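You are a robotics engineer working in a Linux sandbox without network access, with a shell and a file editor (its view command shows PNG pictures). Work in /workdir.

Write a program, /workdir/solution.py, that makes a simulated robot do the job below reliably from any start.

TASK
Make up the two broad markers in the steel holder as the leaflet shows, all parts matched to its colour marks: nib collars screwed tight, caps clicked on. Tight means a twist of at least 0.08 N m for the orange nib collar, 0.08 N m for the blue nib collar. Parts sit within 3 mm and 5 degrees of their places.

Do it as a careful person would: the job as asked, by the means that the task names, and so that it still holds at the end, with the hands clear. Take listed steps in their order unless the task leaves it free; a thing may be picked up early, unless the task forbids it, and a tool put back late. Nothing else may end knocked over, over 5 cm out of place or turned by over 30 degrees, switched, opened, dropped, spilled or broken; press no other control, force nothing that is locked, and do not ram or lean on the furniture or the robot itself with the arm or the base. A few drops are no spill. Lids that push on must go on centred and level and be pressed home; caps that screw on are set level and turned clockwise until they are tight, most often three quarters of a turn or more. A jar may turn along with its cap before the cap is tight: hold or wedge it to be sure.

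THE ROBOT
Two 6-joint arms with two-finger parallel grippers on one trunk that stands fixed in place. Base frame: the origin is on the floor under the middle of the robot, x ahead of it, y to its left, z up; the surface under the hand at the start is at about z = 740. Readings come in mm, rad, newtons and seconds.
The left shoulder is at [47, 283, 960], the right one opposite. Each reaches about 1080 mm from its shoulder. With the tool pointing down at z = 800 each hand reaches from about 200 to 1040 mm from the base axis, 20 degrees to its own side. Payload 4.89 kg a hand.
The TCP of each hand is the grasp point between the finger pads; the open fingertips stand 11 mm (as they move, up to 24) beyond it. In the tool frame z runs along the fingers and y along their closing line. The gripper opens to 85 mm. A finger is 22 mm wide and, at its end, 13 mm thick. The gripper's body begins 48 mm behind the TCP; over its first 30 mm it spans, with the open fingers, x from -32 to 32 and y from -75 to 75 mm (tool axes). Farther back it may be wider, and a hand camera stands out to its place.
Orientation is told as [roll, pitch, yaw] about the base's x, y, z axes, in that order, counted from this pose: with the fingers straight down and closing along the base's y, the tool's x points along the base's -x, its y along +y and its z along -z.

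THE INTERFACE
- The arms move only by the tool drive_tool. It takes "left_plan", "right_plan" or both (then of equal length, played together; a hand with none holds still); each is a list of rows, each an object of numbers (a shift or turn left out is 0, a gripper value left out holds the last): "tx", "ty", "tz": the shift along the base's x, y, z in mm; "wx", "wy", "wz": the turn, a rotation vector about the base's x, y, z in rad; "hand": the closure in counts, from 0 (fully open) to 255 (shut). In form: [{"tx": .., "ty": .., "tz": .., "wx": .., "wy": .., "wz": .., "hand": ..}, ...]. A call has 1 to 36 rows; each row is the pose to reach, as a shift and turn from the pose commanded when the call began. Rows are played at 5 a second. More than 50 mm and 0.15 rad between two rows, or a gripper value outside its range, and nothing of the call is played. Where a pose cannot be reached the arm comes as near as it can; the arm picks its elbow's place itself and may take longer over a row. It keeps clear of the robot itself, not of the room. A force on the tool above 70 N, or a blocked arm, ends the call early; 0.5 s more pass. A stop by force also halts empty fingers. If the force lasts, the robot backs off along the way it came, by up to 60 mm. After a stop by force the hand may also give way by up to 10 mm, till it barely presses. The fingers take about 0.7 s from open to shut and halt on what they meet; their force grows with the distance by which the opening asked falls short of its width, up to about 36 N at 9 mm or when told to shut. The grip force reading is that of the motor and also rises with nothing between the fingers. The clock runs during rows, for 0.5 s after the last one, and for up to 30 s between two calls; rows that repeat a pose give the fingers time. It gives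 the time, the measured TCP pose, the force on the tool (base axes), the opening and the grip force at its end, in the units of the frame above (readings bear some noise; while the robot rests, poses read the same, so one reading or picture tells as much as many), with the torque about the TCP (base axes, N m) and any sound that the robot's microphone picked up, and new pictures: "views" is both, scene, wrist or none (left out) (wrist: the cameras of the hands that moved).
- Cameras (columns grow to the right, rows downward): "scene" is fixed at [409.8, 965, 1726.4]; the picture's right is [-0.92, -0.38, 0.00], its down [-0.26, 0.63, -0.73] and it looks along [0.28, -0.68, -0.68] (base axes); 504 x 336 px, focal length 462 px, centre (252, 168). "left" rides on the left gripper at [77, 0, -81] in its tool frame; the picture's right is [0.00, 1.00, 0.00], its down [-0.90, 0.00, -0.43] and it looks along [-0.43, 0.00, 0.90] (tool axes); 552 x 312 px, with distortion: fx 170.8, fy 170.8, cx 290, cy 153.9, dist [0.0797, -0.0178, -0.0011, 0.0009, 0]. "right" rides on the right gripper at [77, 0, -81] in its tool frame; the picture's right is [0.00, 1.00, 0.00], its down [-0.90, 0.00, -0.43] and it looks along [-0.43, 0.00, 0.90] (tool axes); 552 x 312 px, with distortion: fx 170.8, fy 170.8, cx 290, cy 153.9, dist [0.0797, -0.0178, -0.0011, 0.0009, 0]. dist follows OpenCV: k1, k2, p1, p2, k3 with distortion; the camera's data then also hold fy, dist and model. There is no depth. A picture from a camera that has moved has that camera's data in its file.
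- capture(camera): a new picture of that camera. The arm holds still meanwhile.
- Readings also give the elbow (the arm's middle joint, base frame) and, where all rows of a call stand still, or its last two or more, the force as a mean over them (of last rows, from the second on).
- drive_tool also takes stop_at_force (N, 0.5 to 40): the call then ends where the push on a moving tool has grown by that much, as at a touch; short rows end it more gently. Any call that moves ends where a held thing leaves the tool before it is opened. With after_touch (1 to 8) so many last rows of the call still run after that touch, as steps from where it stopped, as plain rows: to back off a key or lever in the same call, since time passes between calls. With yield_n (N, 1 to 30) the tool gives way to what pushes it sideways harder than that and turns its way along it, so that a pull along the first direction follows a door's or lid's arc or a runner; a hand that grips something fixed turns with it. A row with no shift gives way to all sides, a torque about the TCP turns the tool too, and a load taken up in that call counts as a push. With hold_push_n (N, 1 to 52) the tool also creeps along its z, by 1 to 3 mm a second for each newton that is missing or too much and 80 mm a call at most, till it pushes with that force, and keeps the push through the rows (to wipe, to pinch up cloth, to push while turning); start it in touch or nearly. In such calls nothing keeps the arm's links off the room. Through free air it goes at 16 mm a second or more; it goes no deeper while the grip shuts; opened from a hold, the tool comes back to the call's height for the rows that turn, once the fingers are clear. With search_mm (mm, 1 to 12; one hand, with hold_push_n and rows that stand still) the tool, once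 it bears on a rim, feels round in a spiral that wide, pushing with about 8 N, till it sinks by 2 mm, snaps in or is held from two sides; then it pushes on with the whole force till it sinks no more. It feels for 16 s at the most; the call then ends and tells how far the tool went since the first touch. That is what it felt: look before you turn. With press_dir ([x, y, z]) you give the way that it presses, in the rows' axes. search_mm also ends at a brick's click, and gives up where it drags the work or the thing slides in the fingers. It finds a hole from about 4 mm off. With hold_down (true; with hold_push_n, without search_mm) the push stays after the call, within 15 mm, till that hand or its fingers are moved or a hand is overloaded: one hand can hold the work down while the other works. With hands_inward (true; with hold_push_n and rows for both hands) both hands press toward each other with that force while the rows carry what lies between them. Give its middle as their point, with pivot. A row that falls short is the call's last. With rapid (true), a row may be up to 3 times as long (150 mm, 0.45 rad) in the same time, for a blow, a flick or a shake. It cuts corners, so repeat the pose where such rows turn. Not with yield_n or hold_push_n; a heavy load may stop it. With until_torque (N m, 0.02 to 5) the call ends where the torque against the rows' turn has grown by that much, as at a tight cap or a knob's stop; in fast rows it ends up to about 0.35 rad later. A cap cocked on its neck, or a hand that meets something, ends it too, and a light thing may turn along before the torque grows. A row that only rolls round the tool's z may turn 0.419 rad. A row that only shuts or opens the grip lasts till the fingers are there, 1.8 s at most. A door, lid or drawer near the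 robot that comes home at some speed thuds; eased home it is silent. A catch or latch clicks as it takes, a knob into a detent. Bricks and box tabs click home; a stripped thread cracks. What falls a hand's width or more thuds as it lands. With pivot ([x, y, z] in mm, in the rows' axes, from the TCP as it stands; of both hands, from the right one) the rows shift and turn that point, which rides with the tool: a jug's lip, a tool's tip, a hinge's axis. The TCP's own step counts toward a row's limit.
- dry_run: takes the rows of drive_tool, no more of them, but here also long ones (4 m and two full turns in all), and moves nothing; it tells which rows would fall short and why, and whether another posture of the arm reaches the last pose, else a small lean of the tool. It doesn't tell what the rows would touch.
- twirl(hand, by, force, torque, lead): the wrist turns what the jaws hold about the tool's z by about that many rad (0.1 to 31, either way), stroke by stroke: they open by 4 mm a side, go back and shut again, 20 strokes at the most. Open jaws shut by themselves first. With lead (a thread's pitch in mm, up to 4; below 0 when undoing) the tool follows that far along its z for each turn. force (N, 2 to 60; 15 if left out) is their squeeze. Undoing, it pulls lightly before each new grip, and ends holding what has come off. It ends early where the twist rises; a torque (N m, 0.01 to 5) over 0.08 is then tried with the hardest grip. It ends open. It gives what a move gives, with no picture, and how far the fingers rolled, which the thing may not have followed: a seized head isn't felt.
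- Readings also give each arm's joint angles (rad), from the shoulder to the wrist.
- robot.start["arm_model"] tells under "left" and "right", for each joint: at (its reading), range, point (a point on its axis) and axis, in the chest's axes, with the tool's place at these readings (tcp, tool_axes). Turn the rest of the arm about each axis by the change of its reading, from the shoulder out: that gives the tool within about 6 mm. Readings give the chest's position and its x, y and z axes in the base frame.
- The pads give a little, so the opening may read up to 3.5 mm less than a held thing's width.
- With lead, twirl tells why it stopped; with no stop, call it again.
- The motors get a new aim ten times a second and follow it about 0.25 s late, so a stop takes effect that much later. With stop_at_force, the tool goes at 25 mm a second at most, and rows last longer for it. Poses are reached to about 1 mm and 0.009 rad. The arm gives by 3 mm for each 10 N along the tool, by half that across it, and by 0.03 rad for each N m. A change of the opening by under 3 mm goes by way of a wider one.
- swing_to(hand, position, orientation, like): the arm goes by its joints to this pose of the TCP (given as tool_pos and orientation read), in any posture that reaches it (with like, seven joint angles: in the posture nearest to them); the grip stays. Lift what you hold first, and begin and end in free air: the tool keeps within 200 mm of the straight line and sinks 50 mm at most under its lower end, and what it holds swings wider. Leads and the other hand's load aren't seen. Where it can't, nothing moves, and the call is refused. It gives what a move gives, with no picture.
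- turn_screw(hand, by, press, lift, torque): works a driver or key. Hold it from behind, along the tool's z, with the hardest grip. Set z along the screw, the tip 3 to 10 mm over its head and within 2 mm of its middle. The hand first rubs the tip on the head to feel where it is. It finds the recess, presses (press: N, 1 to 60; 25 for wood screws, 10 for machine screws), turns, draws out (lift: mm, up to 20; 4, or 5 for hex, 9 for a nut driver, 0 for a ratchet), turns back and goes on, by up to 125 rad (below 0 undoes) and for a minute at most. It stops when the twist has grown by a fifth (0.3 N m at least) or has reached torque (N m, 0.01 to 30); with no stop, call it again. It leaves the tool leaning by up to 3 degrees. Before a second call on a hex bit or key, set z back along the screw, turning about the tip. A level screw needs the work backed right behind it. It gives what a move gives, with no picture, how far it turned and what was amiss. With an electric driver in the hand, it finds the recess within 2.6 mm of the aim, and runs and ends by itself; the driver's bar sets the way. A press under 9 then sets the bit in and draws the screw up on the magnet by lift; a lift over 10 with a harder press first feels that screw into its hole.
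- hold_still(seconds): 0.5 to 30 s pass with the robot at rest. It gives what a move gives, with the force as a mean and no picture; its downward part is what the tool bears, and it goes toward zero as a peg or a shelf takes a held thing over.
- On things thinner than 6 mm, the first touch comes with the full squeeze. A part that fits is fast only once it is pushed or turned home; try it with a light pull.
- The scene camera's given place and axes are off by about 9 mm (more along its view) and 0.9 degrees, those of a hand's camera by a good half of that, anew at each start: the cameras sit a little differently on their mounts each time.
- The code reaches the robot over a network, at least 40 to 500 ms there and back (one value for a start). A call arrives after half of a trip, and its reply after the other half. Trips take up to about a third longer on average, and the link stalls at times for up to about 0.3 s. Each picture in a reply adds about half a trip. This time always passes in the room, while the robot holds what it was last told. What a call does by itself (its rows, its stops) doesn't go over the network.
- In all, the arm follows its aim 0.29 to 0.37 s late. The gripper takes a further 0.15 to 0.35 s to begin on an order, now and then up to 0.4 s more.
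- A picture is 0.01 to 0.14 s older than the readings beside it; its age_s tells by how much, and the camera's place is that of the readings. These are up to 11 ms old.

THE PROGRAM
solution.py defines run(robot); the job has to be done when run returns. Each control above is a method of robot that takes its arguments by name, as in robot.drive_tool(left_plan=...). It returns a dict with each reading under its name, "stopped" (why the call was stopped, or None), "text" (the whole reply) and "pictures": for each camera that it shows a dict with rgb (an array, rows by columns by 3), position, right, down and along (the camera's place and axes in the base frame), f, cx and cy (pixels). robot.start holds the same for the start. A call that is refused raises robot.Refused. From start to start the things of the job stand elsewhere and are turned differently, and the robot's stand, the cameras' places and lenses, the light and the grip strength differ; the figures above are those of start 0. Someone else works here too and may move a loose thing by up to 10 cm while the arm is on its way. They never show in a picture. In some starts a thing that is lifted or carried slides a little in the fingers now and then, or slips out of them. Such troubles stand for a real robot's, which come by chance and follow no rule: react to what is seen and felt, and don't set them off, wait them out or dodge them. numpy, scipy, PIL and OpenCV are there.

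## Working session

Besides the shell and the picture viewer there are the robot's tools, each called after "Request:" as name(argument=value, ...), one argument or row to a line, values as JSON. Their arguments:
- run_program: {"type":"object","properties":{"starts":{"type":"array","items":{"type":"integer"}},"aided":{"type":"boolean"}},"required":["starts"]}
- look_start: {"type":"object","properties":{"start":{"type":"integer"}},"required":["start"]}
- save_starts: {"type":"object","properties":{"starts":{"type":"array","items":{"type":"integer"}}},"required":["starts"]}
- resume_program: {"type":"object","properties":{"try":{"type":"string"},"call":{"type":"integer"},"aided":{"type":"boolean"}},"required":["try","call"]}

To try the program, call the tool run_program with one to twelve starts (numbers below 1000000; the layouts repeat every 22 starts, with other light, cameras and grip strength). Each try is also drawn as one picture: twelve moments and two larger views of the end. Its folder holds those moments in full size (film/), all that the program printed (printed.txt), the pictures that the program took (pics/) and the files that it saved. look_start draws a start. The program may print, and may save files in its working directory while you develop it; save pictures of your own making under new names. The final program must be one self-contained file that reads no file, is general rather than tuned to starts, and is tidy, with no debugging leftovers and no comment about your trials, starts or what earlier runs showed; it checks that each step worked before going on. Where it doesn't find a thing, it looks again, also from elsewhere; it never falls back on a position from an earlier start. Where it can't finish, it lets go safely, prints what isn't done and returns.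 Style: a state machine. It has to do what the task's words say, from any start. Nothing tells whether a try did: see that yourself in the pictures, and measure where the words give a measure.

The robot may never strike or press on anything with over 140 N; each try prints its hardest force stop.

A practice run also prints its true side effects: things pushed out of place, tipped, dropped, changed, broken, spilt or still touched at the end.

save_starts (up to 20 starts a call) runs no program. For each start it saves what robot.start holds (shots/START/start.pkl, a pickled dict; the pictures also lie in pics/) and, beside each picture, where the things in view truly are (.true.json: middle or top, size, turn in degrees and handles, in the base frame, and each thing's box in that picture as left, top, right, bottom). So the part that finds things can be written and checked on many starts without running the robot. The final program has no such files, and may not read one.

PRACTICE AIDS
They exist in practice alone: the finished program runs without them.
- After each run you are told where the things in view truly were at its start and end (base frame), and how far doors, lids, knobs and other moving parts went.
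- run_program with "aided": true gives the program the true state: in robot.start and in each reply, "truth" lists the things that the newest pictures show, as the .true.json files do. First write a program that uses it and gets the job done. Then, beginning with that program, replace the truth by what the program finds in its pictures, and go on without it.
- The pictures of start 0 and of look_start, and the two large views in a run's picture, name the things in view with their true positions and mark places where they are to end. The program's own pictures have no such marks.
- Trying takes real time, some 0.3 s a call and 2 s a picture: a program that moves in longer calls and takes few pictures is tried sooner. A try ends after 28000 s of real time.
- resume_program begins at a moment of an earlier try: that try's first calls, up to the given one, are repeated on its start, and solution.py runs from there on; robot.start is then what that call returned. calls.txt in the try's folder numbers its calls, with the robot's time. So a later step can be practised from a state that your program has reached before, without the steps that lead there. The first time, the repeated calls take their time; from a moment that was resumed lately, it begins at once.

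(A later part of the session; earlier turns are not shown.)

```bash
cd /workdir && cat src/a_head.py src/f_arm.py src/h_crew.py
```

```text
"""Make up two broad markers in the steel holder: barrels, cartridges, nib collars, caps.

The hand cameras calibrate themselves on the holder and find the parts by fitting their shapes.
A state machine then takes the parts one by one in the leaflet's order. Lengths are in mm and
angles in rad. Poses are 4x4 matrices; a part's frame has its origin at the foot and z along its axis.
"""
import functools
import itertools
from dataclasses import dataclass, field

import cv2
import numpy as np
from scipy.optimize import least_squares
from scipy.spatial import ConvexHull
from scipy.spatial.transform import Rotation

SIDES = {"left": 1, "right": -1}
COLOURS = ("orange", "blue")
KINDS = ("barrel", "cartridge", "collar", "cap")
X, Y, Z = np.eye(3)
TOOL_DOWN = np.diag([-1.0, 1.0, -1.0])
TABLE_GUESS = 740.0


class Trouble(Exception):
    """A step did not work; the state machine decides how to go on."""


# ---------------------------------------------------------------- geometry

def unit(v):
    return v / np.linalg.norm(v, axis=-1, keepdims=True)


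def turn(vector):
    return cv2.Rodrigues(np.asarray(vector, float))[0]


def turn_vector(rotation):
    return Rotation.from_matrix(rotation).as_rotvec()


def frame(rotation=np.eye(3), origin=(0, 0, 0)):
    pose = np.eye(4)
    pose[:3, :3], pose[:3, 3] = rotation, origin
    return pose


def inverse(pose):
    return frame(pose[:3, :3].T, -pose[:3, :3].T @ pose[:3, 3])


def carry(pose, points):
    return np.asarray(points, float) @ pose[:3, :3].T + pose[:3, 3]


def shifted(pose, shift):
    return frame(pose[:3, :3], pose[:3, 3] + shift)


def turned(pose, vector, pivot):
    rotation = turn(vector)
    return frame(rotation, pivot - rotation @ pivot) @ pose


def angle_between(a, b):
    return np.arctan2(np.linalg.norm(np.cross(a, b)), np.dot(a, b))


def turn_onto(a, b):
    """The shortest turn that takes direction a to direction b, as a rotation vector."""
    axis = np.cross(a, b)
    return axis / max(np.linalg.norm(axis), 1e-9) * angle_between(a, b)


def circle(radius, corners=24):
    angles = np.arange(corners) * 2 * np.pi / corners
    return radius * np.c_[np.cos(angles), np.sin(angles)]


def rectangle(half_x, half_y, corner=0.0):
    """Corners of a rectangle, counter-clockwise, optionally cut off."""
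    quarter = [(half_x, half_y - corner), (half_x - corner, half_y)] if corner else [(half_x, half_y)]
    quarter = np.array(quarter, float)
    half = np.vstack([quarter, quarter[::-1] * (-1, 1)])
    return np.vstack([half, -half])


def prism(outline, low, high, top_outline=None):
    top_outline = outline if top_outline is None else top_outline
    return np.vstack([np.c_[outline, np.full(len(outline), low)], np.c_[top_outline, np.full(len(outline), high)]])


def lattice(*coordinates):
    """All points that can be made from the given values for each coordinate."""
    return np.array(list(itertools.product(*coordinates)), float)


def box_corners(low, high):
    return lattice(*zip(low, high))


# ---------------------------------------------------------------- the arms

ROW_SHIFT, ROW_TURN, ROWS_PER_CALL, GUARD_FORCE = 42.0, 0.12, 34, 8
ROLL_LIMIT, ROLL_RESERVE, REACH_RESERVE = 3.04, 0.05, 4.0
THREAD_PITCH, TIGHT_TORQUE, UNDO_TORQUE = 3.0, 0.18, 0.6


def tool_pose(position, yaw=0.0, lean=(0, 0, 0)):
    return frame(turn(lean) @ turn(Z * yaw) @ TOOL_DOWN, position)


def lean_vectors(*sizes):
    """No lean, and leans of the given sizes in eight directions, as rotation vectors."""
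    return [0 * X] + [size * turn(Z * k * np.pi / 4) @ X for size in sizes for k in range(8)]


def lean_and_yaw(tool):
    lean = turn_onto(-Z, tool[:3, 2])
    return lean, turn_vector(turn(-lean) @ tool[:3, :3] @ TOOL_DOWN)[2]


def blend(start, end, share):
    rotation = turn(turn_vector(end[:3, :3] @ start[:3, :3].T) * share) @ start[:3, :3]
    return frame(rotation, start[:3, 3] + share * (end[:3, 3] - start[:3, 3]))


def apart(start, end):
    """The distance and the angle between two poses."""
    return np.linalg.norm(end[:3, 3] - start[:3, 3]), np.linalg.norm(turn_vector(end[:3, :3] @ start[:3, :3].T))


def paced(poses, speed=1.0):
    """One pose for each row along a chain of poses, starting and ending gently."""
    efforts = [max(shift / ROW_SHIFT, angle / ROW_TURN) + 1e-9 for shift, angle in map(apart, poses, poses[1:])]
    marks = np.r_[0, np.cumsum(efforts)]
    for count in itertools.count(1):
        rates = np.minimum(speed, np.minimum(0.4 * np.arange(1, count + 1), 0.2 * np.arange(count, 0, -1)))
        if rates.sum() >= marks[-1]:
            break
    places = np.interp(np.cumsum(rates) / rates.sum() * marks[-1], marks, np.arange(len(poses)))
    firsts = np.minimum(places.astype(int), len(poses) - 2)
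    return [blend(poses[first], poses[first + 1], place - first) for first, place in zip(firsts, places)]


def arched(heights):
    """The lowest profile over the given heights that has no dips."""
    heights = np.maximum(heights, np.maximum(np.r_[heights[1:], heights[-1]], np.r_[heights[0], heights[:-1]]))
    return np.minimum(np.maximum.accumulate(heights), np.maximum.accumulate(heights[::-1])[::-1])


class Arm:
    """One arm: its readings, its geometry and its moves."""

    def __init__(self, robot, side):
        self.robot, self.side, self.sign, self.camera = robot, side, SIDES[side], Camera()
        start, model = robot.start, robot.start["arm_model"][side]
        chest = frame(np.array(start["chest axes"]).T, start["chest position"])
        self.shoulder, _, _, elbow, forearm_end, knuckle, _ = carry(chest, model["point"])
        tcp = carry(chest, model["tcp"])
        across, along = chest[:3, :3] @ model["axis"][1], chest[:3, :3] @ model["tool_axes"][2]
        self.hand_length = (tcp - knuckle) @ along
        self.wrist_length = np.linalg.norm(tcp - self.hand_length * along - knuckle)
        self.offset = (knuckle - self.shoulder) @ across
        self.upper = np.linalg.norm(np.cross(elbow - self.shoulder, across))
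        self.lower = np.linalg.norm(np.cross(forearm_end - elbow, across))
        self.mount, self.bias = None, np.eye(4)
        self.held, self.grip, self.snapped, self.bumped = None, None, False, False
        self.read(start)
        self.aim = self.pose
        self.home = tool_pose((520, 470 * self.sign, 1010))

    def read(self, reply):
        rotation = Rotation.from_euler("xyz", reply[self.side + "_orientation"]).as_matrix() @ TOOL_DOWN
        self.reading = frame(rotation, reply[self.side + "_tool_pos"])
        self.force, self.gap = np.array(reply[self.side + "_force"]), reply[self.side + "_finger_gap"]
        self.snapped |= any(line.startswith("heard") and "snap" in line for line in reply["text"].splitlines())
        return reply

    @property
    def pose(self):
        return self.reading @ self.bias

    def view(self, reply=None):
        """A picture of the hand camera. Its place tells the tool's pose more finely than the readings do."""
        reply = self.read(reply) if reply else self.send([np.eye(4)], relative=True, views="wrist")
        picture = reply["pictures"][self.side]
        if self.mount is None:
            self.mount = inverse(self.reading) @ camera_pose(picture)
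        self.bias = inverse(self.reading) @ camera_pose(picture) @ inverse(self.mount)
        view = View(picture, self.camera, self.pose, self.gap)
        if self.held:
            self.held.pose = view.tool @ self.grip
            view.paint_out(view.free, self.held)
        return view

    @property
    def parked(self):
        return apart(self.aim, self.home)[0] < 30

    def spheres(self, opening=None):
        """Spheres in the tool's frame that cover the hand and what it holds."""
        gaps = (self.gap, self.gap if opening is None else opening)
        hand = hand_spheres(max(gaps), min(gaps))
        if not self.held:
            return hand
        points = carry(self.grip, np.r_[self.held.shape.corners, self.held.shape.points[::3]])
        return np.r_[hand, np.c_[points, np.full(len(points), 5.0)]]

    def posture(self, tools):
        """For an array of tool poses: the reach to spare, the last joint's angle, and spheres round the links."""
        along = tools[..., :3, 2]
        wrist = tools[..., :3, 3] - self.hand_length * along
        x, y, _ = np.moveaxis(wrist - self.shoulder, -1, 0)
        heading = np.arctan2(y, x) - np.arcsin(np.clip(self.offset / np.hypot(x, y), -1, 1))
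        across = np.stack([-np.sin(heading), np.cos(heading), 0 * heading], -1)
        link = np.cross(along, across)
        singular = np.linalg.norm(link, axis=-1) < 0.35
        link = unit(link + 1e-9)
        knuckle = wrist - self.wrist_length * link
        end = knuckle - self.offset * across
        span = np.linalg.norm(end - self.shoulder, axis=-1, keepdims=True)
        outward = (end - self.shoulder) / span
        forward = (self.upper ** 2 - self.lower ** 2 + span ** 2) / (2 * span)
        rise = np.sqrt(np.maximum(self.upper ** 2 - forward ** 2, 0))
        elbow = self.shoulder + forward * outward + rise * np.cross(outward, across)
        centres = [wrist + 70 * along, wrist, wrist - 40 * along, (wrist + knuckle) / 2,
                   knuckle, knuckle - 30 * link, (knuckle + end) / 2]
        centres += [end + share * (elbow - end) for share in np.arange(6) / 8]
        spare = np.where(singular, -1.0, self.upper + self.lower - REACH_RESERVE - span[..., 0])
        roll = np.arctan2((tools[..., :3, 1] * link).sum(-1), -(tools[..., :3, 0] * link).sum(-1))
        return spare, roll, np.stack(centres, -2)

    def reaches(self, tools):
        spare, roll, _ = self.posture(tools)
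        return (spare > 0) & (np.abs(roll) < ROLL_LIMIT - ROLL_RESERVE)

    def row(self, start, pose):
        move = np.r_[pose[:3, 3] - start[:3, 3], turn_vector(pose[:3, :3] @ start[:3, :3].T)]
        return dict(zip(("tx", "ty", "tz", "wx", "wy", "wz"), map(float, move)))

    def send(self, poses, opening=None, relative=False, **options):
        """One call of drive_tool. Relative poses are corrections that leave the aim as it is."""
        rows = [self.row(np.eye(4) if relative else self.aim, pose) for pose in poses]
        if opening is not None:
            rows[0]["hand"] = int(np.clip((85.2 - opening) / 0.3347, 0, 255))
        reply = self.read(self.robot.drive_tool(**{self.side + "_plan": rows}, **options))
        if reply["stopped"] or "hold_push_n" in options or "out of reach" in reply["text"]:
            self.aim = self.pose
        elif not relative:
            self.aim = poses[-1]
        if self.held and self.gap < 5:
            raise Trouble(f"the {self.held} left the fingers")
        return reply

    def follow(self, poses, opening=None, **options):
        """Plays one pose per row, in as many calls as it takes; returns why it was stopped, if it was."""
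        while poses:
            within = [apart(self.aim, pose)[1] < 1.9 for pose in poses[:ROWS_PER_CALL]]
            count = within.index(False) if False in within else len(within)
            reply = self.send(poses[:count] + poses[count - 1:count], opening, **options)
            if reply["stopped"] or "out of reach" in reply["text"]:
                return reply["stopped"] or "out of reach"
            poses = poses[count:]
        return None

    def move(self, *legs, opening=None, speed=1.0):
        """Moves along chains of poses, slowing down between one chain and the next.

        It goes by feel after a bump, and with a part in the hand, which may have slid down unseen."""
        poses, start = [], self.aim
        for leg in legs:
            poses += paced([start, *leg], speed)
            start = poses[-1]
        stopped = self.follow(poses, opening, **({"stop_at_force": GUARD_FORCE} if self.held or self.bumped else {}))
        if stopped:
            self.bumped |= "force" in stopped
            raise Trouble(f"the {self.side} arm was stopped: {stopped}")

    def feel(self, target, force, speed=0.12):
        """Moves straight to a pose until something resists; tells whether it touched."""
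        return bool(self.follow(paced([self.aim, target], speed), stop_at_force=force))

    def settle(self, target, within=1.0, point=(0, 0, 0)):
        """Goes slowly to a pose near by and corrects by the readings until a point on the tool is in place."""
        if apart(self.aim, target)[0] > 0.5 or apart(self.aim, target)[1] > 0.005:
            self.move([target], speed=0.25)
        for attempt in range(7):
            error, angle = carry(target, point) - carry(self.pose, point), apart(self.pose, target)[1]
            if np.linalg.norm(error * (1, 1, 0.5)) < within + 0.1 * attempt and angle < 0.015:
                break
            rotation = turn_vector(target[:3, :3] @ self.pose[:3, :3].T) * (angle > 0.008)
            shift = error - np.cross(rotation, target[:3, :3] @ point)
            self.send([frame(turn(0.6 * rotation), 0.6 * shift)], relative=True)

    def relieve(self):
        """Gives way upward and sideways until the tool no longer presses on anything."""
        for _ in range(4):
            force = np.r_[self.force[:2], max(self.force[2], 0)]
            if np.linalg.norm(force) < 2.5:
                break
            self.send([frame(origin=np.clip(force * (0.15, 0.15, 0.3), -3, 8))] * 3, relative=True)
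        self.aim = self.pose

    def push(self, force, **options):
        """Presses straight down until a force is borne, then backs off till it barely touches."""
        for _ in range(2):
            reply = self.send([np.eye(4)] * 5, relative=True, hold_push_n=force, press_dir=[0, 0, -1], **options)
            if reply["stopped"] or self.force[2] > force / 2:
                break
        self.relieve()

    def twirl(self, turns):
        """Screws down what is between the fingers, or undoes it; tells whether it became tight."""
        torque, lead = (TIGHT_TORQUE, THREAD_PITCH) if turns > 0 else (UNDO_TORQUE, -THREAD_PITCH)
        reply = self.robot.twirl(hand=self.side, by=float(2 * np.pi * turns), force=20, torque=torque, lead=lead)
        self.read(reply)
        self.aim = self.pose
        return turns > 0 and "rose to the torque" in reply["text"]

    def set_fingers(self, opening):
        self.held = None
        self.send([np.eye(4)], opening, relative=True)

    def sketches(self, goal):
        """Chains of poses from the present one to the goal, straight or curved, turning either way round."""
        (lean, yaw), (last_lean, last_yaw) = lean_and_yaw(self.aim), lean_and_yaw(goal)
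        swing = (last_yaw - yaw + np.pi) % (2 * np.pi) - np.pi
        start, end = self.aim[:3, 3], goal[:3, 3]
        run, nest = end - start, np.array([690.0, 230.0 * self.sign, max(start[2], end[2])])
        # a way is a list of points to pass, each with the share of the turn that is made by then
        ways = [[(start + run / 2, 0.5)], [(nest, 0.0), (nest, 1.0)]]
        ways += [[(start + share * run + bulge * np.cross(run, Z), share)]
                 for bulge in (0.25, -0.25, 0.55, -0.55) for share in (0.3, 0.7)]
        swings = [swing, swing - 2 * np.pi * np.sign(swing)] if abs(swing) > 0.5 else [swing]
        for way, whole_swing in itertools.product(ways, swings):
            keys = np.array([(*point, share) for point, share in [(start, 0.0), *way, (end, 1.0)]])
            angle, steps = abs(whole_swing) + np.linalg.norm(last_lean - lean), []
            for first, last in zip(keys, keys[1:]):
                count = 2 + int(max(np.linalg.norm((last - first)[:3]) / 15, angle * (last - first)[3] / 0.1))
                steps += list(np.linspace(first, last, count))
            yield np.array([tool_pose(step[:3], yaw + step[3] * whole_swing, lean + step[3] * (last_lean - lean))
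                            for step in steps])

    def routes(self, goal, solids, spheres):
        """Chains of poses that lead over the solids from the present place to the goal's, the direct one first.

        A held part is kept as low as the solids allow.
        If all chains are out of reach, the wrist leans back to make up for it."""
        found, margin = False, 40.0 if self.bumped else 16.0
        for corrections in (0, 4):
            for poses in () if found else self.sketches(goal):
                if self.held:
                    poses[:, 2, 3] = min(self.aim[2, 3], goal[2, 3])
                for correction in range(corrections + 1):
                    if correction:
                        axes = unit(np.cross(poses[:, :3, 2], poses[:, :3, 3] - self.shoulder))
                        angles = np.clip((5 - self.posture(poses)[0]) / self.hand_length, 0, 0.15)
                        poses[:, :3, :3] = Rotation.from_rotvec(axes * angles[:, None]).as_matrix() @ poses[:, :3, :3]
                    poses[:, 2, 3] = arched(poses[:, 2, 3] + self.lifts(poses, spheres, solids, margin))
                spare, roll, _ = self.posture(poses)
                if spare.min() > -2 and np.abs(roll[1:]).max() < ROLL_LIMIT and np.abs(np.diff(roll)).max() < 1:
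                    found = True
                    yield list(poses)

    def body(self, tools, spheres):
        """Centres and radii of the spheres of the hand and the links at each of the tool poses."""
        links = self.posture(tools)[2]
        hand = spheres[:, :3] @ np.swapaxes(tools[:, :3, :3], 1, 2) + tools[:, None, :3, 3]
        return np.concatenate([hand, links], 1), np.r_[spheres[:, 3], np.full(links.shape[1], 52.0)]

    def lifts(self, tools, spheres, solids, margin):
        """How far each of the tool poses must be raised to pass over the solids."""
        centres, radii = self.body(tools, spheres)
        lacks = [(solid.cover(centres, radii + margin) - centres[..., 2]).max(1) for solid in solids]
        return np.max(lacks, 0, initial=0)

    def clearance(self, tools, spheres, solids):
        """The least distance between the arm and the solids at each of the tool poses, up to 30 mm."""
        centres, radii = self.body(tools, spheres)
        least, lowest = np.full(len(tools), 30.0), (centres[..., 2] - radii).min(0)
        for solid in solids:
            low = lowest < solid.top + 30
            if low.any():
                least = np.minimum(least, (solid.distance(centres[:, low]) - radii[low]).min(1))
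        return least


# ---------------------------------------------------------------- moving about and looking

BLANKET = Solid(np.zeros(3), 0.0, (3000, 3000), TABLE_GUESS + 110)  # covers whatever may stand unseen on the table
VIEW_TURNS = np.array([tool_pose((0, 0, 0), k * np.pi / 8, lean)
                       for k in range(16) for lean in lean_vectors(0.35, 0.7)])
CARRY_SPEED, SAFE_STRIP = 0.4, (-60, 120)  # the strip runs across the table, before and behind the holder


class Crew:
    """Both arms at the table. One moves at a time, and each picture keeps the scene up to date."""

    def __init__(self, robot, scene):
        self.scene, self.arms = scene, [Arm(robot, side) for side in SIDES]
        for arm in self.arms:
            scene.take_in(arm.view(robot.start))

    def obstacles(self, arm):
        if self.scene.holder is None:
            return [BLANKET]
        return self.scene.solids([arm.held]) + [BLANKET] * bool(self.scene.missing())

    def travel(self, arm, goal, opening=None):
        """Parks the other arm, then takes this one up, across and down to a pose."""
        for other in self.arms:
            if other is not arm:
                self.park(other)
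        self.fly(arm, goal, opening)

    def park(self, arm):
        if not arm.parked:
            self.fly(arm, arm.home)

    def fly(self, arm, goal, opening=None):
        """Takes the first free way, or with a part in the hand the one that keeps it lowest, and slowly."""
        chains = arm.routes(goal, self.obstacles(arm), arm.spheres(opening))
        chain = min(chains, key=lambda chain: self.hazard(arm, chain), default=None) if arm.held else next(chains, None)
        if chain is None:
            raise Trouble(f"the {arm.side} arm finds no free way")
        if apart(arm.aim, chain[0])[0] > 2:
            arm.move(chain[:1], speed=0.25)
        arm.move(chain[1:], [goal], opening=opening, speed=CARRY_SPEED if arm.held else 1.0)

    def hazard(self, arm, chain):
        """How high a chain of poses carries the held part, and how near the table's front edge or the leaflet."""
        x, _, z = np.array([carry(pose @ arm.grip, arm.held.shape.corners).min(0) for pose in chain[1:]]).T
        steps = [shift / ROW_SHIFT + angle / ROW_TURN for shift, angle in map(apart, chain, chain[1:])]
        ahead = x - self.scene.holder.place[0]
        return np.dot(z - TABLE_GUESS + np.abs(ahead - np.clip(ahead, *SAFE_STRIP)), steps)

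    def hover(self, arm, pose, opening=None):
        """Takes the hand to the lowest place over a pose where it is clear of everything."""
        spheres = arm.spheres() if opening is None else hand_spheres(opening, opening)
        lift = arm.lifts(pose[None], spheres, self.obstacles(arm), 10.0)[0]
        self.travel(arm, shifted(pose, Z * lift), opening)

    def vantage(self, arm, pose):
        """A place beside a pose, low and within reach, where the held part leaves the view of what is under it free."""
        away = -40 * unit(pose[:3, 0] * (1, 1, 0) - 1e-6 * X)
        places = np.array([shifted(pose, turn(Z * angle) @ away) for angle in (0, 0.7, -0.7, 1.4, -1.4)] + [pose])
        lifts = arm.lifts(places, arm.spheres(), self.obstacles(arm), 16.0)
        places[:, 2, 3] += lifts
        return places[np.argmin(lifts + (0, 12, 12, 24, 24, 36) + 1000 * ~arm.reaches(places))]

    def look(self, arm):
        view = arm.view()
        self.scene.take_in(view, arm.held)
        return view

    def look_at(self, point, bearing, elevation, distance, arms=None):
        """Takes a picture of a point from the given direction, or from as near to that as an arm gets."""
        wanted = point + distance * turn(Z * bearing) @ turn(-Y * elevation) @ X
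        options = []
        for arm, retreat in itertools.product(arms or self.arms, range(0, 241, 30)):
            eye = wanted + retreat * unit(arm.shoulder + (300, 0, 150) - wanted)
            cameras, tools = VIEW_TURNS @ arm.mount, VIEW_TURNS.copy()
            tools[:, :3, 3] = eye - cameras[:, :3, 3]
            sight = unit(point - eye) @ cameras[:, :3, :3]
            spare, roll, _ = arm.posture(tools)
            costs = (sight[:, 0] / 0.4) ** 2 + ((sight[:, 1] + 0.1) / 0.25) ** 2 + 4 * (1 + tools[:, 2, 2])
            costs += 0.1 * roll ** 2 + retreat / 20 + arm.parked + np.abs(eye[1] - arm.shoulder[1]) / 200
            usable = np.flatnonzero((spare > 10) & (np.abs(roll) < ROLL_LIMIT - 4 * ROLL_RESERVE) & (sight[:, 2] > 0.7))
            options += [(costs[k], arm, tools[k]) for k in usable[np.argsort(costs[usable])[:12]]]
        for _, arm, tool in sorted(options, key=lambda option: option[0]):
            spheres, solids = arm.spheres(), self.obstacles(arm)
            if arm.clearance(tool[None], spheres, solids)[0] > 18 and any(arm.routes(tool, solids, spheres)):
                self.travel(arm, tool)
                return self.look(arm)
        raise Trouble("no arm can look there")
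```

```bash
cd /workdir && cat inject7.py; echo ------; cat dev_hook.py; echo ------; cat ideal.py; echo -----; cat t38.py; echo -----; cat t39.py; echo ----; cat t40.py; cat edit.py; ls runs | tail -5
```

```text
# ================================================================ fault injection (development only): caps by the leaflet, forced pinch
_ONCE = set()
def _once(key):
    if key in _ONCE: return False
    _ONCE.add(key); log('   !!! INJECT', key); return True
def _patch(cls, name):
    old = getattr(cls, name)
    def deco(f):
        def new(*a, **k): return f(old, *a, **k)
        new.__name__ = name
        setattr(cls, name, new)
    return deco
_G = []
def _rng(job):
    if not _G: _G.append(np.random.default_rng(int(abs(job.robot.start['left_tool_pos'][0] * 1000 + job.robot.start['right_tool_pos'][1] * 10))))
    return _G[0]
_N = [0]
DROPS = 3
@_patch(Job, 'transfer')
def _(old, job):
    g, part, arm = _rng(job), job.part, job.arm
    away = abs((part.middle - job.scene.holder.place[:3])[1]) > 0
    if str(part) == 'blue cap' and _N[0] < DROPS and away:
        for k in range(200):
            spot = carry(job.scene.holder.pose, (g.uniform(55, 75), g.uniform(-35, 35), -20))
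            pose = shifted(arm.aim, spot - carry(arm.aim @ arm.grip, part.shape.middle))
            pose = turned(pose, Z * g.uniform(-3, 3), spot)
            pose = turned(pose, g.uniform(0, 1.2) * unit(np.r_[g.normal(size=2), 0]), spot)
            lift = arm.lifts(pose[None], arm.spheres(part.shape.opening), job.scene.solids([part]), 10.0)[0]
            tilt = abs((pose @ arm.grip)[2, 2])
            if pose[2, 2] < -0.5 and lift < 25 + k / 4 and tilt < 0.65 and arm.reaches(shifted(pose, Z * 140)) and arm.reaches(pose): break
        _N[0] += 1
        _once('drop %d k %d lift %.0f' % (_N[0], k, lift))
        job.crew.hover(arm, pose)
        held = arm.held
        arm.set_fingers(part.shape.opening)
        if arm.reaches(shifted(arm.aim, Z * 50)): arm.move([shifted(arm.aim, Z * 50)], speed=0.4)
        arm.gap = 0
        arm.held = held
        part.failures = 0
        raise Trouble('injected drop')
    return old(job)
FAILURE_BUDGET = 6
------


# ================================================================ development wrapper
import pickle, time, traceback, builtins
np.set_printoptions(precision=1, suppress=True, linewidth=200)
_NAMES = {'barrel': 'marker barrel', 'cartridge': 'ink cartridge', 'collar': 'nib collar', 'cap': 'broad marker cap'}
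_LOG = []
def log(*a):
    _LOG.append(' '.join(map(str, a)))
def print(*a):
    log('>>>', *a); builtins.print(*a)
class _Spy:
    def __init__(s, robot):
        s.robot, s.Refused, s.start, s.rec, s.truth, s.clock, s.n, s.pics = robot, robot.Refused, robot.start, [], {}, 0, 0, 0
        s.note(robot.start)
    def note(s, r):
        s.clock = r.get('clock', s.clock)
        for t in r.get('truth') or []:
            s.truth[t['name']] = dict(t, call=s.n)
        c = dict(r)
        s.pics += len(r.get('pictures') or {})
        c['pictures'] = {k: dict(p, rgb=None) for k, p in (r.get('pictures') or {}).items()}
        s.rec.append(c)
    def __getattr__(s, name):
        def call(**kw):
            try:
                r = getattr(s.robot, name)(**kw)
            except s.Refused as e:
                s.rec.append(str(e)); log('   REFUSED', e); raise
            s.n += 1
            s.note(r); s.rec[-1]['kw'] = kw
            side = kw.get('hand') or ('left' if 'left_plan' in kw else 'right')
            extra = [l for l in r['text'].split('\n') if not any(k in l for k in ('_tool_pos', '_orientation', '_force', '_moment', '_gap', '_joint', '_elbow', 'chest', 'clock', 'joints allow', 'mean force', 'picture', '.png', 'camera'))]
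            opts = {k[:6]: v for k, v in kw.items() if 'plan' not in k and k not in ('press_dir', 'hand')}
            log('    #%d' % s.n, name[:5], side[0], len(kw.get(side + '_plan', [])), opts or '', np.array(r[side + '_tool_pos']), 'f', np.array(r[side + '_force']), 'gap', r[side + '_finger_gap'], ' | '.join(extra).replace('the force on the tool changed by as much as was asked', 'touch').replace('tool went since the first touch', 'went').split('; the commanded pose')[0][:200], ('pic %d' % s.pics) if r.get('pictures') else '')
            return r
        return call
def _desc(leg):
    f = lambda T: 'lean %.0f az %.0f yaw %.0f z %.0f' % (np.degrees(np.linalg.norm(lean_and_yaw(T)[0])), np.degrees(np.arctan2(T[1, 2], T[0, 2])) if T[2, 2] > -.999 else 0, np.degrees(lean_and_yaw(T)[1]), T[2, 3])
    return '%s cost %.1f take[%s] leave[%s] %s' % (leg.arm.side, leg.cost, f(leg.take), f(leg.leave), 'SEAT' if leg.rest is None else 'rest %s ax %s' % (leg.rest[:3, 3].round(), leg.rest[:3, 2].round(1)))
def _watch(cls, name, fmt):
    old = getattr(cls, name) if cls else globals()[name]
    def new(*a, **k):
        r = old(*a, **k)
        t = fmt(r, *a, **k)
        if t: log('      .' + name, t)
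        return r
    setattr(cls, name, new) if cls else globals().__setitem__(name, new)
_watch(None, 'fit_mounts', lambda r, h, v: '%s place %s' % ((r * 100).round().astype(int), h.place * (1, 1, 1, 57.3)))
_watch(Scene, 'presence', lambda r, s, p, v: r < 0.7 and '%s %.2f' % (p, r))
_watch(Scene, 'track_holder', lambda r, s, *v, **k: '%s %s' % (r, s.holder.place * (1, 1, 1, 57.3)))
_watch(Scene, 'open_end', lambda r, s, p: '%.2f' % r)
_watch(Scene, 'fit_in_seat', lambda r, s, p, v: '%.2f over %.1f at %s' % (r[0], r[1][2, 3] - s.seat(p)[2, 3], r[1][:3, 3]))
_watch(None, 'best_fit', lambda r, p, poses, *a, **k: len(poses) > 1 and 'n=%d share %.2f' % (len(poses), r[0]))
_watch(Job, 'see_grip', lambda r, j, v, g, *a: '%.2f middle %s pitch %.1f' % (r[0], carry(r[1], j.part.shape.middle), np.degrees(np.arctan2(r[1][0, 2], -r[1][2, 2]))))
_watch(Job, 'adopt', lambda r, j, leg: _desc(leg) if leg else 'none')
_watch(Scene, 'refine', lambda r, s, p, *a: p in s.parts and '%s %.2f %s' % (p, r, p.middle))
_watch(Scene, 'find_part', lambda r, s, p, v: '%s views %d %s' % (p, len(v), None if p.pose is None else (p.middle, p.axis)))
_watch(Job, 'update_grip', lambda r, j, v: '%.1f grip %s' % (r, carry(j.arm.grip, j.part.shape.middle)))
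_watch(Scene, 'track_barrel', lambda r, s, c, v: '%s %s' % (r, s.part(c, 'barrel').pose[:3, 3]))
_watch(Planner, 'plan_nudge', lambda r, s, p, pinching: 'none' if r is None else 'pinch ' * pinching + '%s tool %s z %s shift %s' % (r[0].side, r[1][:3, 3], r[1][:3, 2].round(2).tolist(), r[2]))
def _wrap(name):
    old = getattr(Job, name)
    def state(job):
        spy = job.robot
        log('[%.0fs cpu %.0f]' % (spy.clock, time.process_time()), name.upper(), job.part or '')
        try:
            return old(job)
        finally:
            for p in job.scene.parts if name in ('locate',) else [job.part] if job.part and name != 'choose' else []:
                t = spy.truth.get(p.colour + ' ' + _NAMES[p.kind])
                if t and p.pose is not None:
                    log('      =', p, 'belief-truth', p.middle - t['centre'], 'tilt %.0f/%s' % (np.degrees(angle_between(p.axis, Z)), t['tilt']), 'age', spy.n - t['call'])
            if job.arm and name != 'choose': log('      = aim-pose', job.arm.aim[:3, 3] - job.arm.pose[:3, 3])
    state.__name__ = name
    setattr(Job, name, state)
for _n in 'survey calibrate locate examine choose make_room nudge approach grasp transfer seek_holder let_go lower click release inspect screw press recover give_up finish'.split():
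    if hasattr(Job, _n): _wrap(_n)
def run(robot):
    spy = _Spy(robot)
    try:
        Job(spy).run()
    except Exception:
        print(traceback.format_exc()[-900:])
    finally:
        builtins.print('clock %.0f calls %d pics %d cpu %.0f' % (spy.clock, spy.n, spy.pics, time.process_time()))
        open('log.txt', 'w').write('\n'.join(_LOG) + '\n')
        if type(robot).__name__ != 'Replay': pickle.dump(spy.rec, open('rec.pkl', 'wb'))
------
"""planner/route test on random layouts with an ideal robot and perfect sight: python3 ideal.py FROM TO [-v]"""
import os;os.environ['OMP_NUM_THREADS']='1'
import sys,pickle,time,lib,numpy as np,traceback
from lib import *
np.set_printoptions(precision=1,suppress=True,linewidth=200)
START=pickle.load(open('shots/0/start.pkl','rb'))
V='-v' in sys.argv
class Fake:
    class Refused(Exception): pass
    def __init__(s): s.start=START;s.job=None;s.rows=0;s.gap={k:85. for k in SIDES};s.T={};s.least=99
    def reply(s):
        r={'text':'heard: snap rose to the torque','stopped':None}
        for k,T in s.T.items():
            r[k+'_orientation']=Rotation.from_matrix(T[:3,:3]@TOOL_DOWN).as_euler('xyz');r[k+'_tool_pos']=T[:3,3];r[k+'_force']=np.zeros(3);r[k+'_finger_gap']=s.gap[k]
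        return r
    def drive_tool(s,**kw):
        k='left' if 'left_plan' in kw else 'right';rows=kw[k+'_plan'];T0=s.T[k];s.rows+=len(rows);arm=s.job.crew.arms[k=='right'];prev=T0;Ts=[]
        assert len(rows)<=36
        for r in rows:
            T=frame(turn([r['wx'],r['wy'],r['wz']])@T0[:3,:3],T0[:3,3]+[r['tx'],r['ty'],r['tz']])
            d,a=apart(prev,T);assert d<50 and a<.15,(d,a);prev=T;Ts.append(T)
            if 'hand' in r:
                s.gap[k]=85.2-.3347*r['hand']
                if r['hand']>252: s.gap[k]=s.job.part.shape.width
        sp,roll,_=arm.posture(np.array(Ts))
        if sp.min()<-4.5 or np.abs(roll).max()>3.054: raise Trouble('OUT OF REACH spare %.0f roll %.2f'%(sp.min(),np.abs(roll).max()))
        s.T[k]=T;return s.reply()
    def twirl(s,**kw): return s.reply()
def layout(seed,scene):
    g=np.random.default_rng(seed)
    hx=g.choice([726,726,726,776]);hy=g.choice([-75,-25,25,75,125])
    scene.holder=Holder([hx,hy,784,0],1);yaw=g.uniform(-.3,.18)
    scene.leaflet=Leaflet(np.array([hx+g.uniform(348,440),hy+g.uniform(-20,105),740]),yaw,LEAFLET_HALF,740+LEAFLET_HEIGHT)
    for p,slot in zip(scene.parts[2:4],scene.slots()[::-1]): p.pose=slot
    for p in scene.parts:
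        while p.pose is None:
            xy=np.array([hx+g.uniform(-122,238),hy+g.uniform(-320,325),0]);lean=0 if g.random()<.72 else g.choice(p.shape.leans[1:])
            R=turn(Z*g.uniform(0,6.3))@turn(Y*lean);pose=frame(R,xy-R@p.shape.middle);c=carry(pose,p.shape.corners);lv=scene.level(c)
            if np.ptp(lv)>0 or lv[0]>750: continue
            pose=shifted(pose,Z*(lv[0]-c[:,2].min()+.4));pts=carry(pose,p.shape.points)
            if min(s.aside(pts).min() for s in scene.solids()[2:])<GAP or scene.leaflet.aside(pts).min()<15: continue
            p.pose=pose
GAP=float(os.environ.get('GAP',18))
def trial(seed):
    rb=Fake();job=Job(rb);rb.job=job;s=job.scene;msgs=[]
    for a in job.crew.arms: a.bias=np.eye(4);a.aim=a.pose;rb.T[a.side]=a.pose
    layout(seed,s);job.calibrated=True;log=[]
    lib.print=lambda *a:msgs.append(' '.join(map(str,a)))
    def look(arm):
        if arm.held: arm.held.pose=arm.pose@arm.grip
    job.crew.look=look;s.refine=lambda *a:1.;s.open_end=lambda c:1.;s.track_holder=s.track_barrel=lambda *a,**k:True;job.update_grip=lambda v:0.
    s.fit_in_seat=lambda p,v:(1.,s.seat(p))
    for p in s.parts:
        def lose(p=p): p.seated=False
        p.lose=lose
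    old=job.adopt
    def adopt(leg):
        if leg: log.append('%s%s:%.0f%s'%(job.part.colour[0],job.part.kind[:3],leg.cost,'' if leg.rest is None else 'r'))
        if V:
            import solution;print(job.part,job.part.middle,job.part.axis,leg and solution._desc(leg))
        return old(leg)
    job.adopt=adopt;mr=job.make_room
    def make_room(): log.append('ROOM');return mr()
    job.make_room=make_room
    def survey(): return job.choose
    job.survey=survey;t=time.process_time()
    try: job.run()
    except Exception: msgs.append(traceback.format_exc()[-500:])
    ok=msgs[-1].startswith('both')
    print(seed,'ok' if ok else 'FAIL','%.0fs rows %d'%(time.process_time()-t,rb.rows),' '.join(log)[:260],sorted(set(msgs[:-1] if ok else msgs)) or '',flush=True)
if __name__=='__main__':
    for seed in range(int(sys.argv[1]),int(sys.argv[2])): trial(seed)
-----
exec(open('t35.py').read())
import time
for xy,yaw in (((54,28),50),((54,28),40),((50,40),70),((47,-7),90)):
  job,s,p=scene(726,75,xy,np.radians(yaw),763.1)
  s.parts[5].pose=s.seat(s.parts[5])
  print(xy,yaw,'plan',job.planner.plan(p) is not None)
  for f in (1,3,6):
    p.failures=f
    for pin in (True,False):
        t0=time.time();r=job.planner.plan_nudge(p,pin)
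        if r:
            tip=carry(r[1],Z*fingertip(0))
            print('  ',f,pin,r[0].side,'tip-part',(tip-p.middle).round(),'z',r[1][:3,2].round(2),'y',r[1][:3,1].round(1),'shift',r[2].round(),'%.0fs'%(time.time()-t0))
        else: print('  ',f,pin,None,'%.0fs'%(time.time()-t0))
-----
exec(open('t35.py').read())
job,s,p=scene(726,75,(54,28),np.radians(50),763.1)
arm,t,shift=job.planner.plan_nudge(p,False)
sp=hand_spheres(0,0)
print(t.round(2))
for q in s.solids():
    cen,rad=arm.body(t[None],sp);d=q.distance(cen[0])-rad;k=d.argmin()
    print(q.centre.round(),q.half,round(q.top),'clear %.1f'%d[k],'sphere',sp[k].round() if k<len(sp) else 'link',(cen[0][k]-s.holder.place[:3]).round())
print(arm.posture(t[None])[:2])
----
import pickle,glob,cv2,numpy as np,sys
from lib import *
rec=pickle.load(open('runs/035_start171/rec.pkl','rb'))
fs=sorted(glob.glob('runs/035_start171/pics/*_left.png'),key=lambda f:int(f.split('/')[-1].split('_')[0]))
pics=[(i,r) for i,r in enumerate(rec) if isinstance(r,dict) and 'left' in r.get('pictures',{})]
print(len(fs),len(pics))
want={}
for f,(i,r) in zip(fs[::-1],pics[::-1]):
    g=round(r['left_finger_gap']/5)*5
    want.setdefault(g,(f,r))
print({g:v[0][-14:] for g,v in want.items()})
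out=[]
for g in sorted(want):
    f,r=want[g];p=dict(r['pictures']['left']);p['rgb']=cv2.imread(f)[...,::-1].copy()
    tool=frame(Rotation.from_euler('xyz',r['left_orientation']).as_matrix()@TOOL_DOWN,r['left_tool_pos'])
    v=View(p,Camera(),tool,r['left_finger_gap'])
    im=cv2.resize((255*(p['rgb'][...,::-1]/255.)**0.5).astype(np.uint8),None,fx=2,fy=2,interpolation=cv2.INTER_CUBIC)
    for y in range(-80,81,10):
        for z in range(-60,31,10):
            px=v.project(carry(tool,np.array([[0.,y,z]])))[0]*2+.5
            cv2.circle(im,tuple(px.astype(int).tolist()),2,(0,0,255) if z==0 or y==0 else (0,255,255),-1)
    cv2.putText(im,'gap %.0f'%r['left_finger_gap'],(150,260),0,1,(0,0,255),2)
    out.append(im[230:,130:1030])
cv2.imwrite('tmp/links.png',np.vstack(out[:4]))
import re
def sub(f,a,b,n=1):
    f='/workdir/'+f;s=open(f).read(); assert s.count(a)>=1,(f,a); open(f,'w').write(s.replace(a,b,n))
def method(f,name,text):
    """replace a whole def (method or function) by name"""
    f='/workdir/'+f;s=open(f).read()
    m=re.search(r'^( *)def '+name+r'\(.*?(?=\n\n+(?:\1(?:def |@|# ---)|[^\s])|\n*\Z)',s,re.S|re.M); assert m,name
    open(f,'w').write(s[:m.start()]+text.strip('\n')+s[m.end():])
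033_start174
034_start166
035_start165
035_start166
035_start171
```

View /workdir/tmp/links.png

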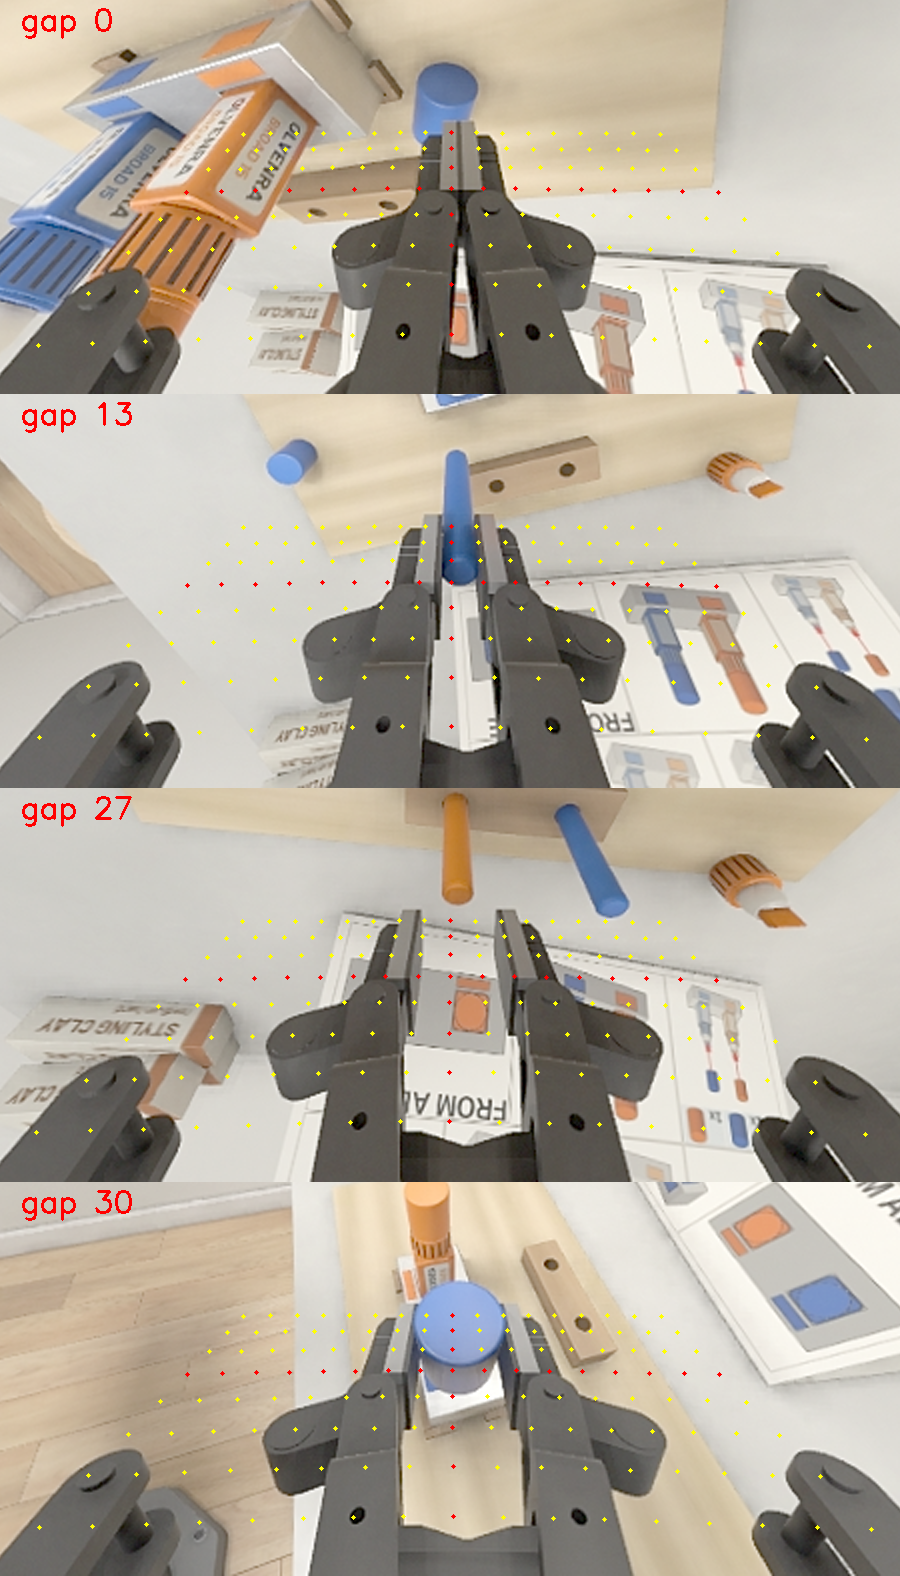

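```bash
cd /workdir && cat t35.py; ls runs/035_start166 runs/035_start166/film | head -40
```

```text
import sys; a=sys.argv[1:]; sys.argv=['x','0','0']
from ideal import *
import lib
def scene(hx,hy,xy,yaw,z):
    rb=Fake();job=Job(rb);rb.job=job;s=job.scene
    for a in job.crew.arms: a.bias=np.eye(4);a.aim=a.pose;rb.T[a.side]=a.pose
    layout(0,s);s.holder.place=np.array([hx,hy,784.,0]);s.leaflet=Leaflet(np.array([hx+266+97,hy,740.]),0.,LEAFLET_HALF,740+LEAFLET_HEIGHT)
    p=s.parts[7]
    for q in s.parts[:7]: q.pose=s.seat(q);q.seated=True
    R=turn(Z*yaw)@turn(Y*np.pi/2);p.pose=frame(R,np.r_[hx+xy[0],hy+xy[1],z]-R@p.shape.middle)
    return job,s,p
runs/035_start166:
calls.txt
film
film.png
log.txt
pics
printed.txt
rec.pkl
solution.py

runs/035_start166/film:
00_0s.png
01_28s.png
02_52s.png
03_101s.png
04_140s.png
05_179s.png
06_233s.png
07_308s.png
08_391s.png
09_563s.png
10_736s.png
11_908s.png
```

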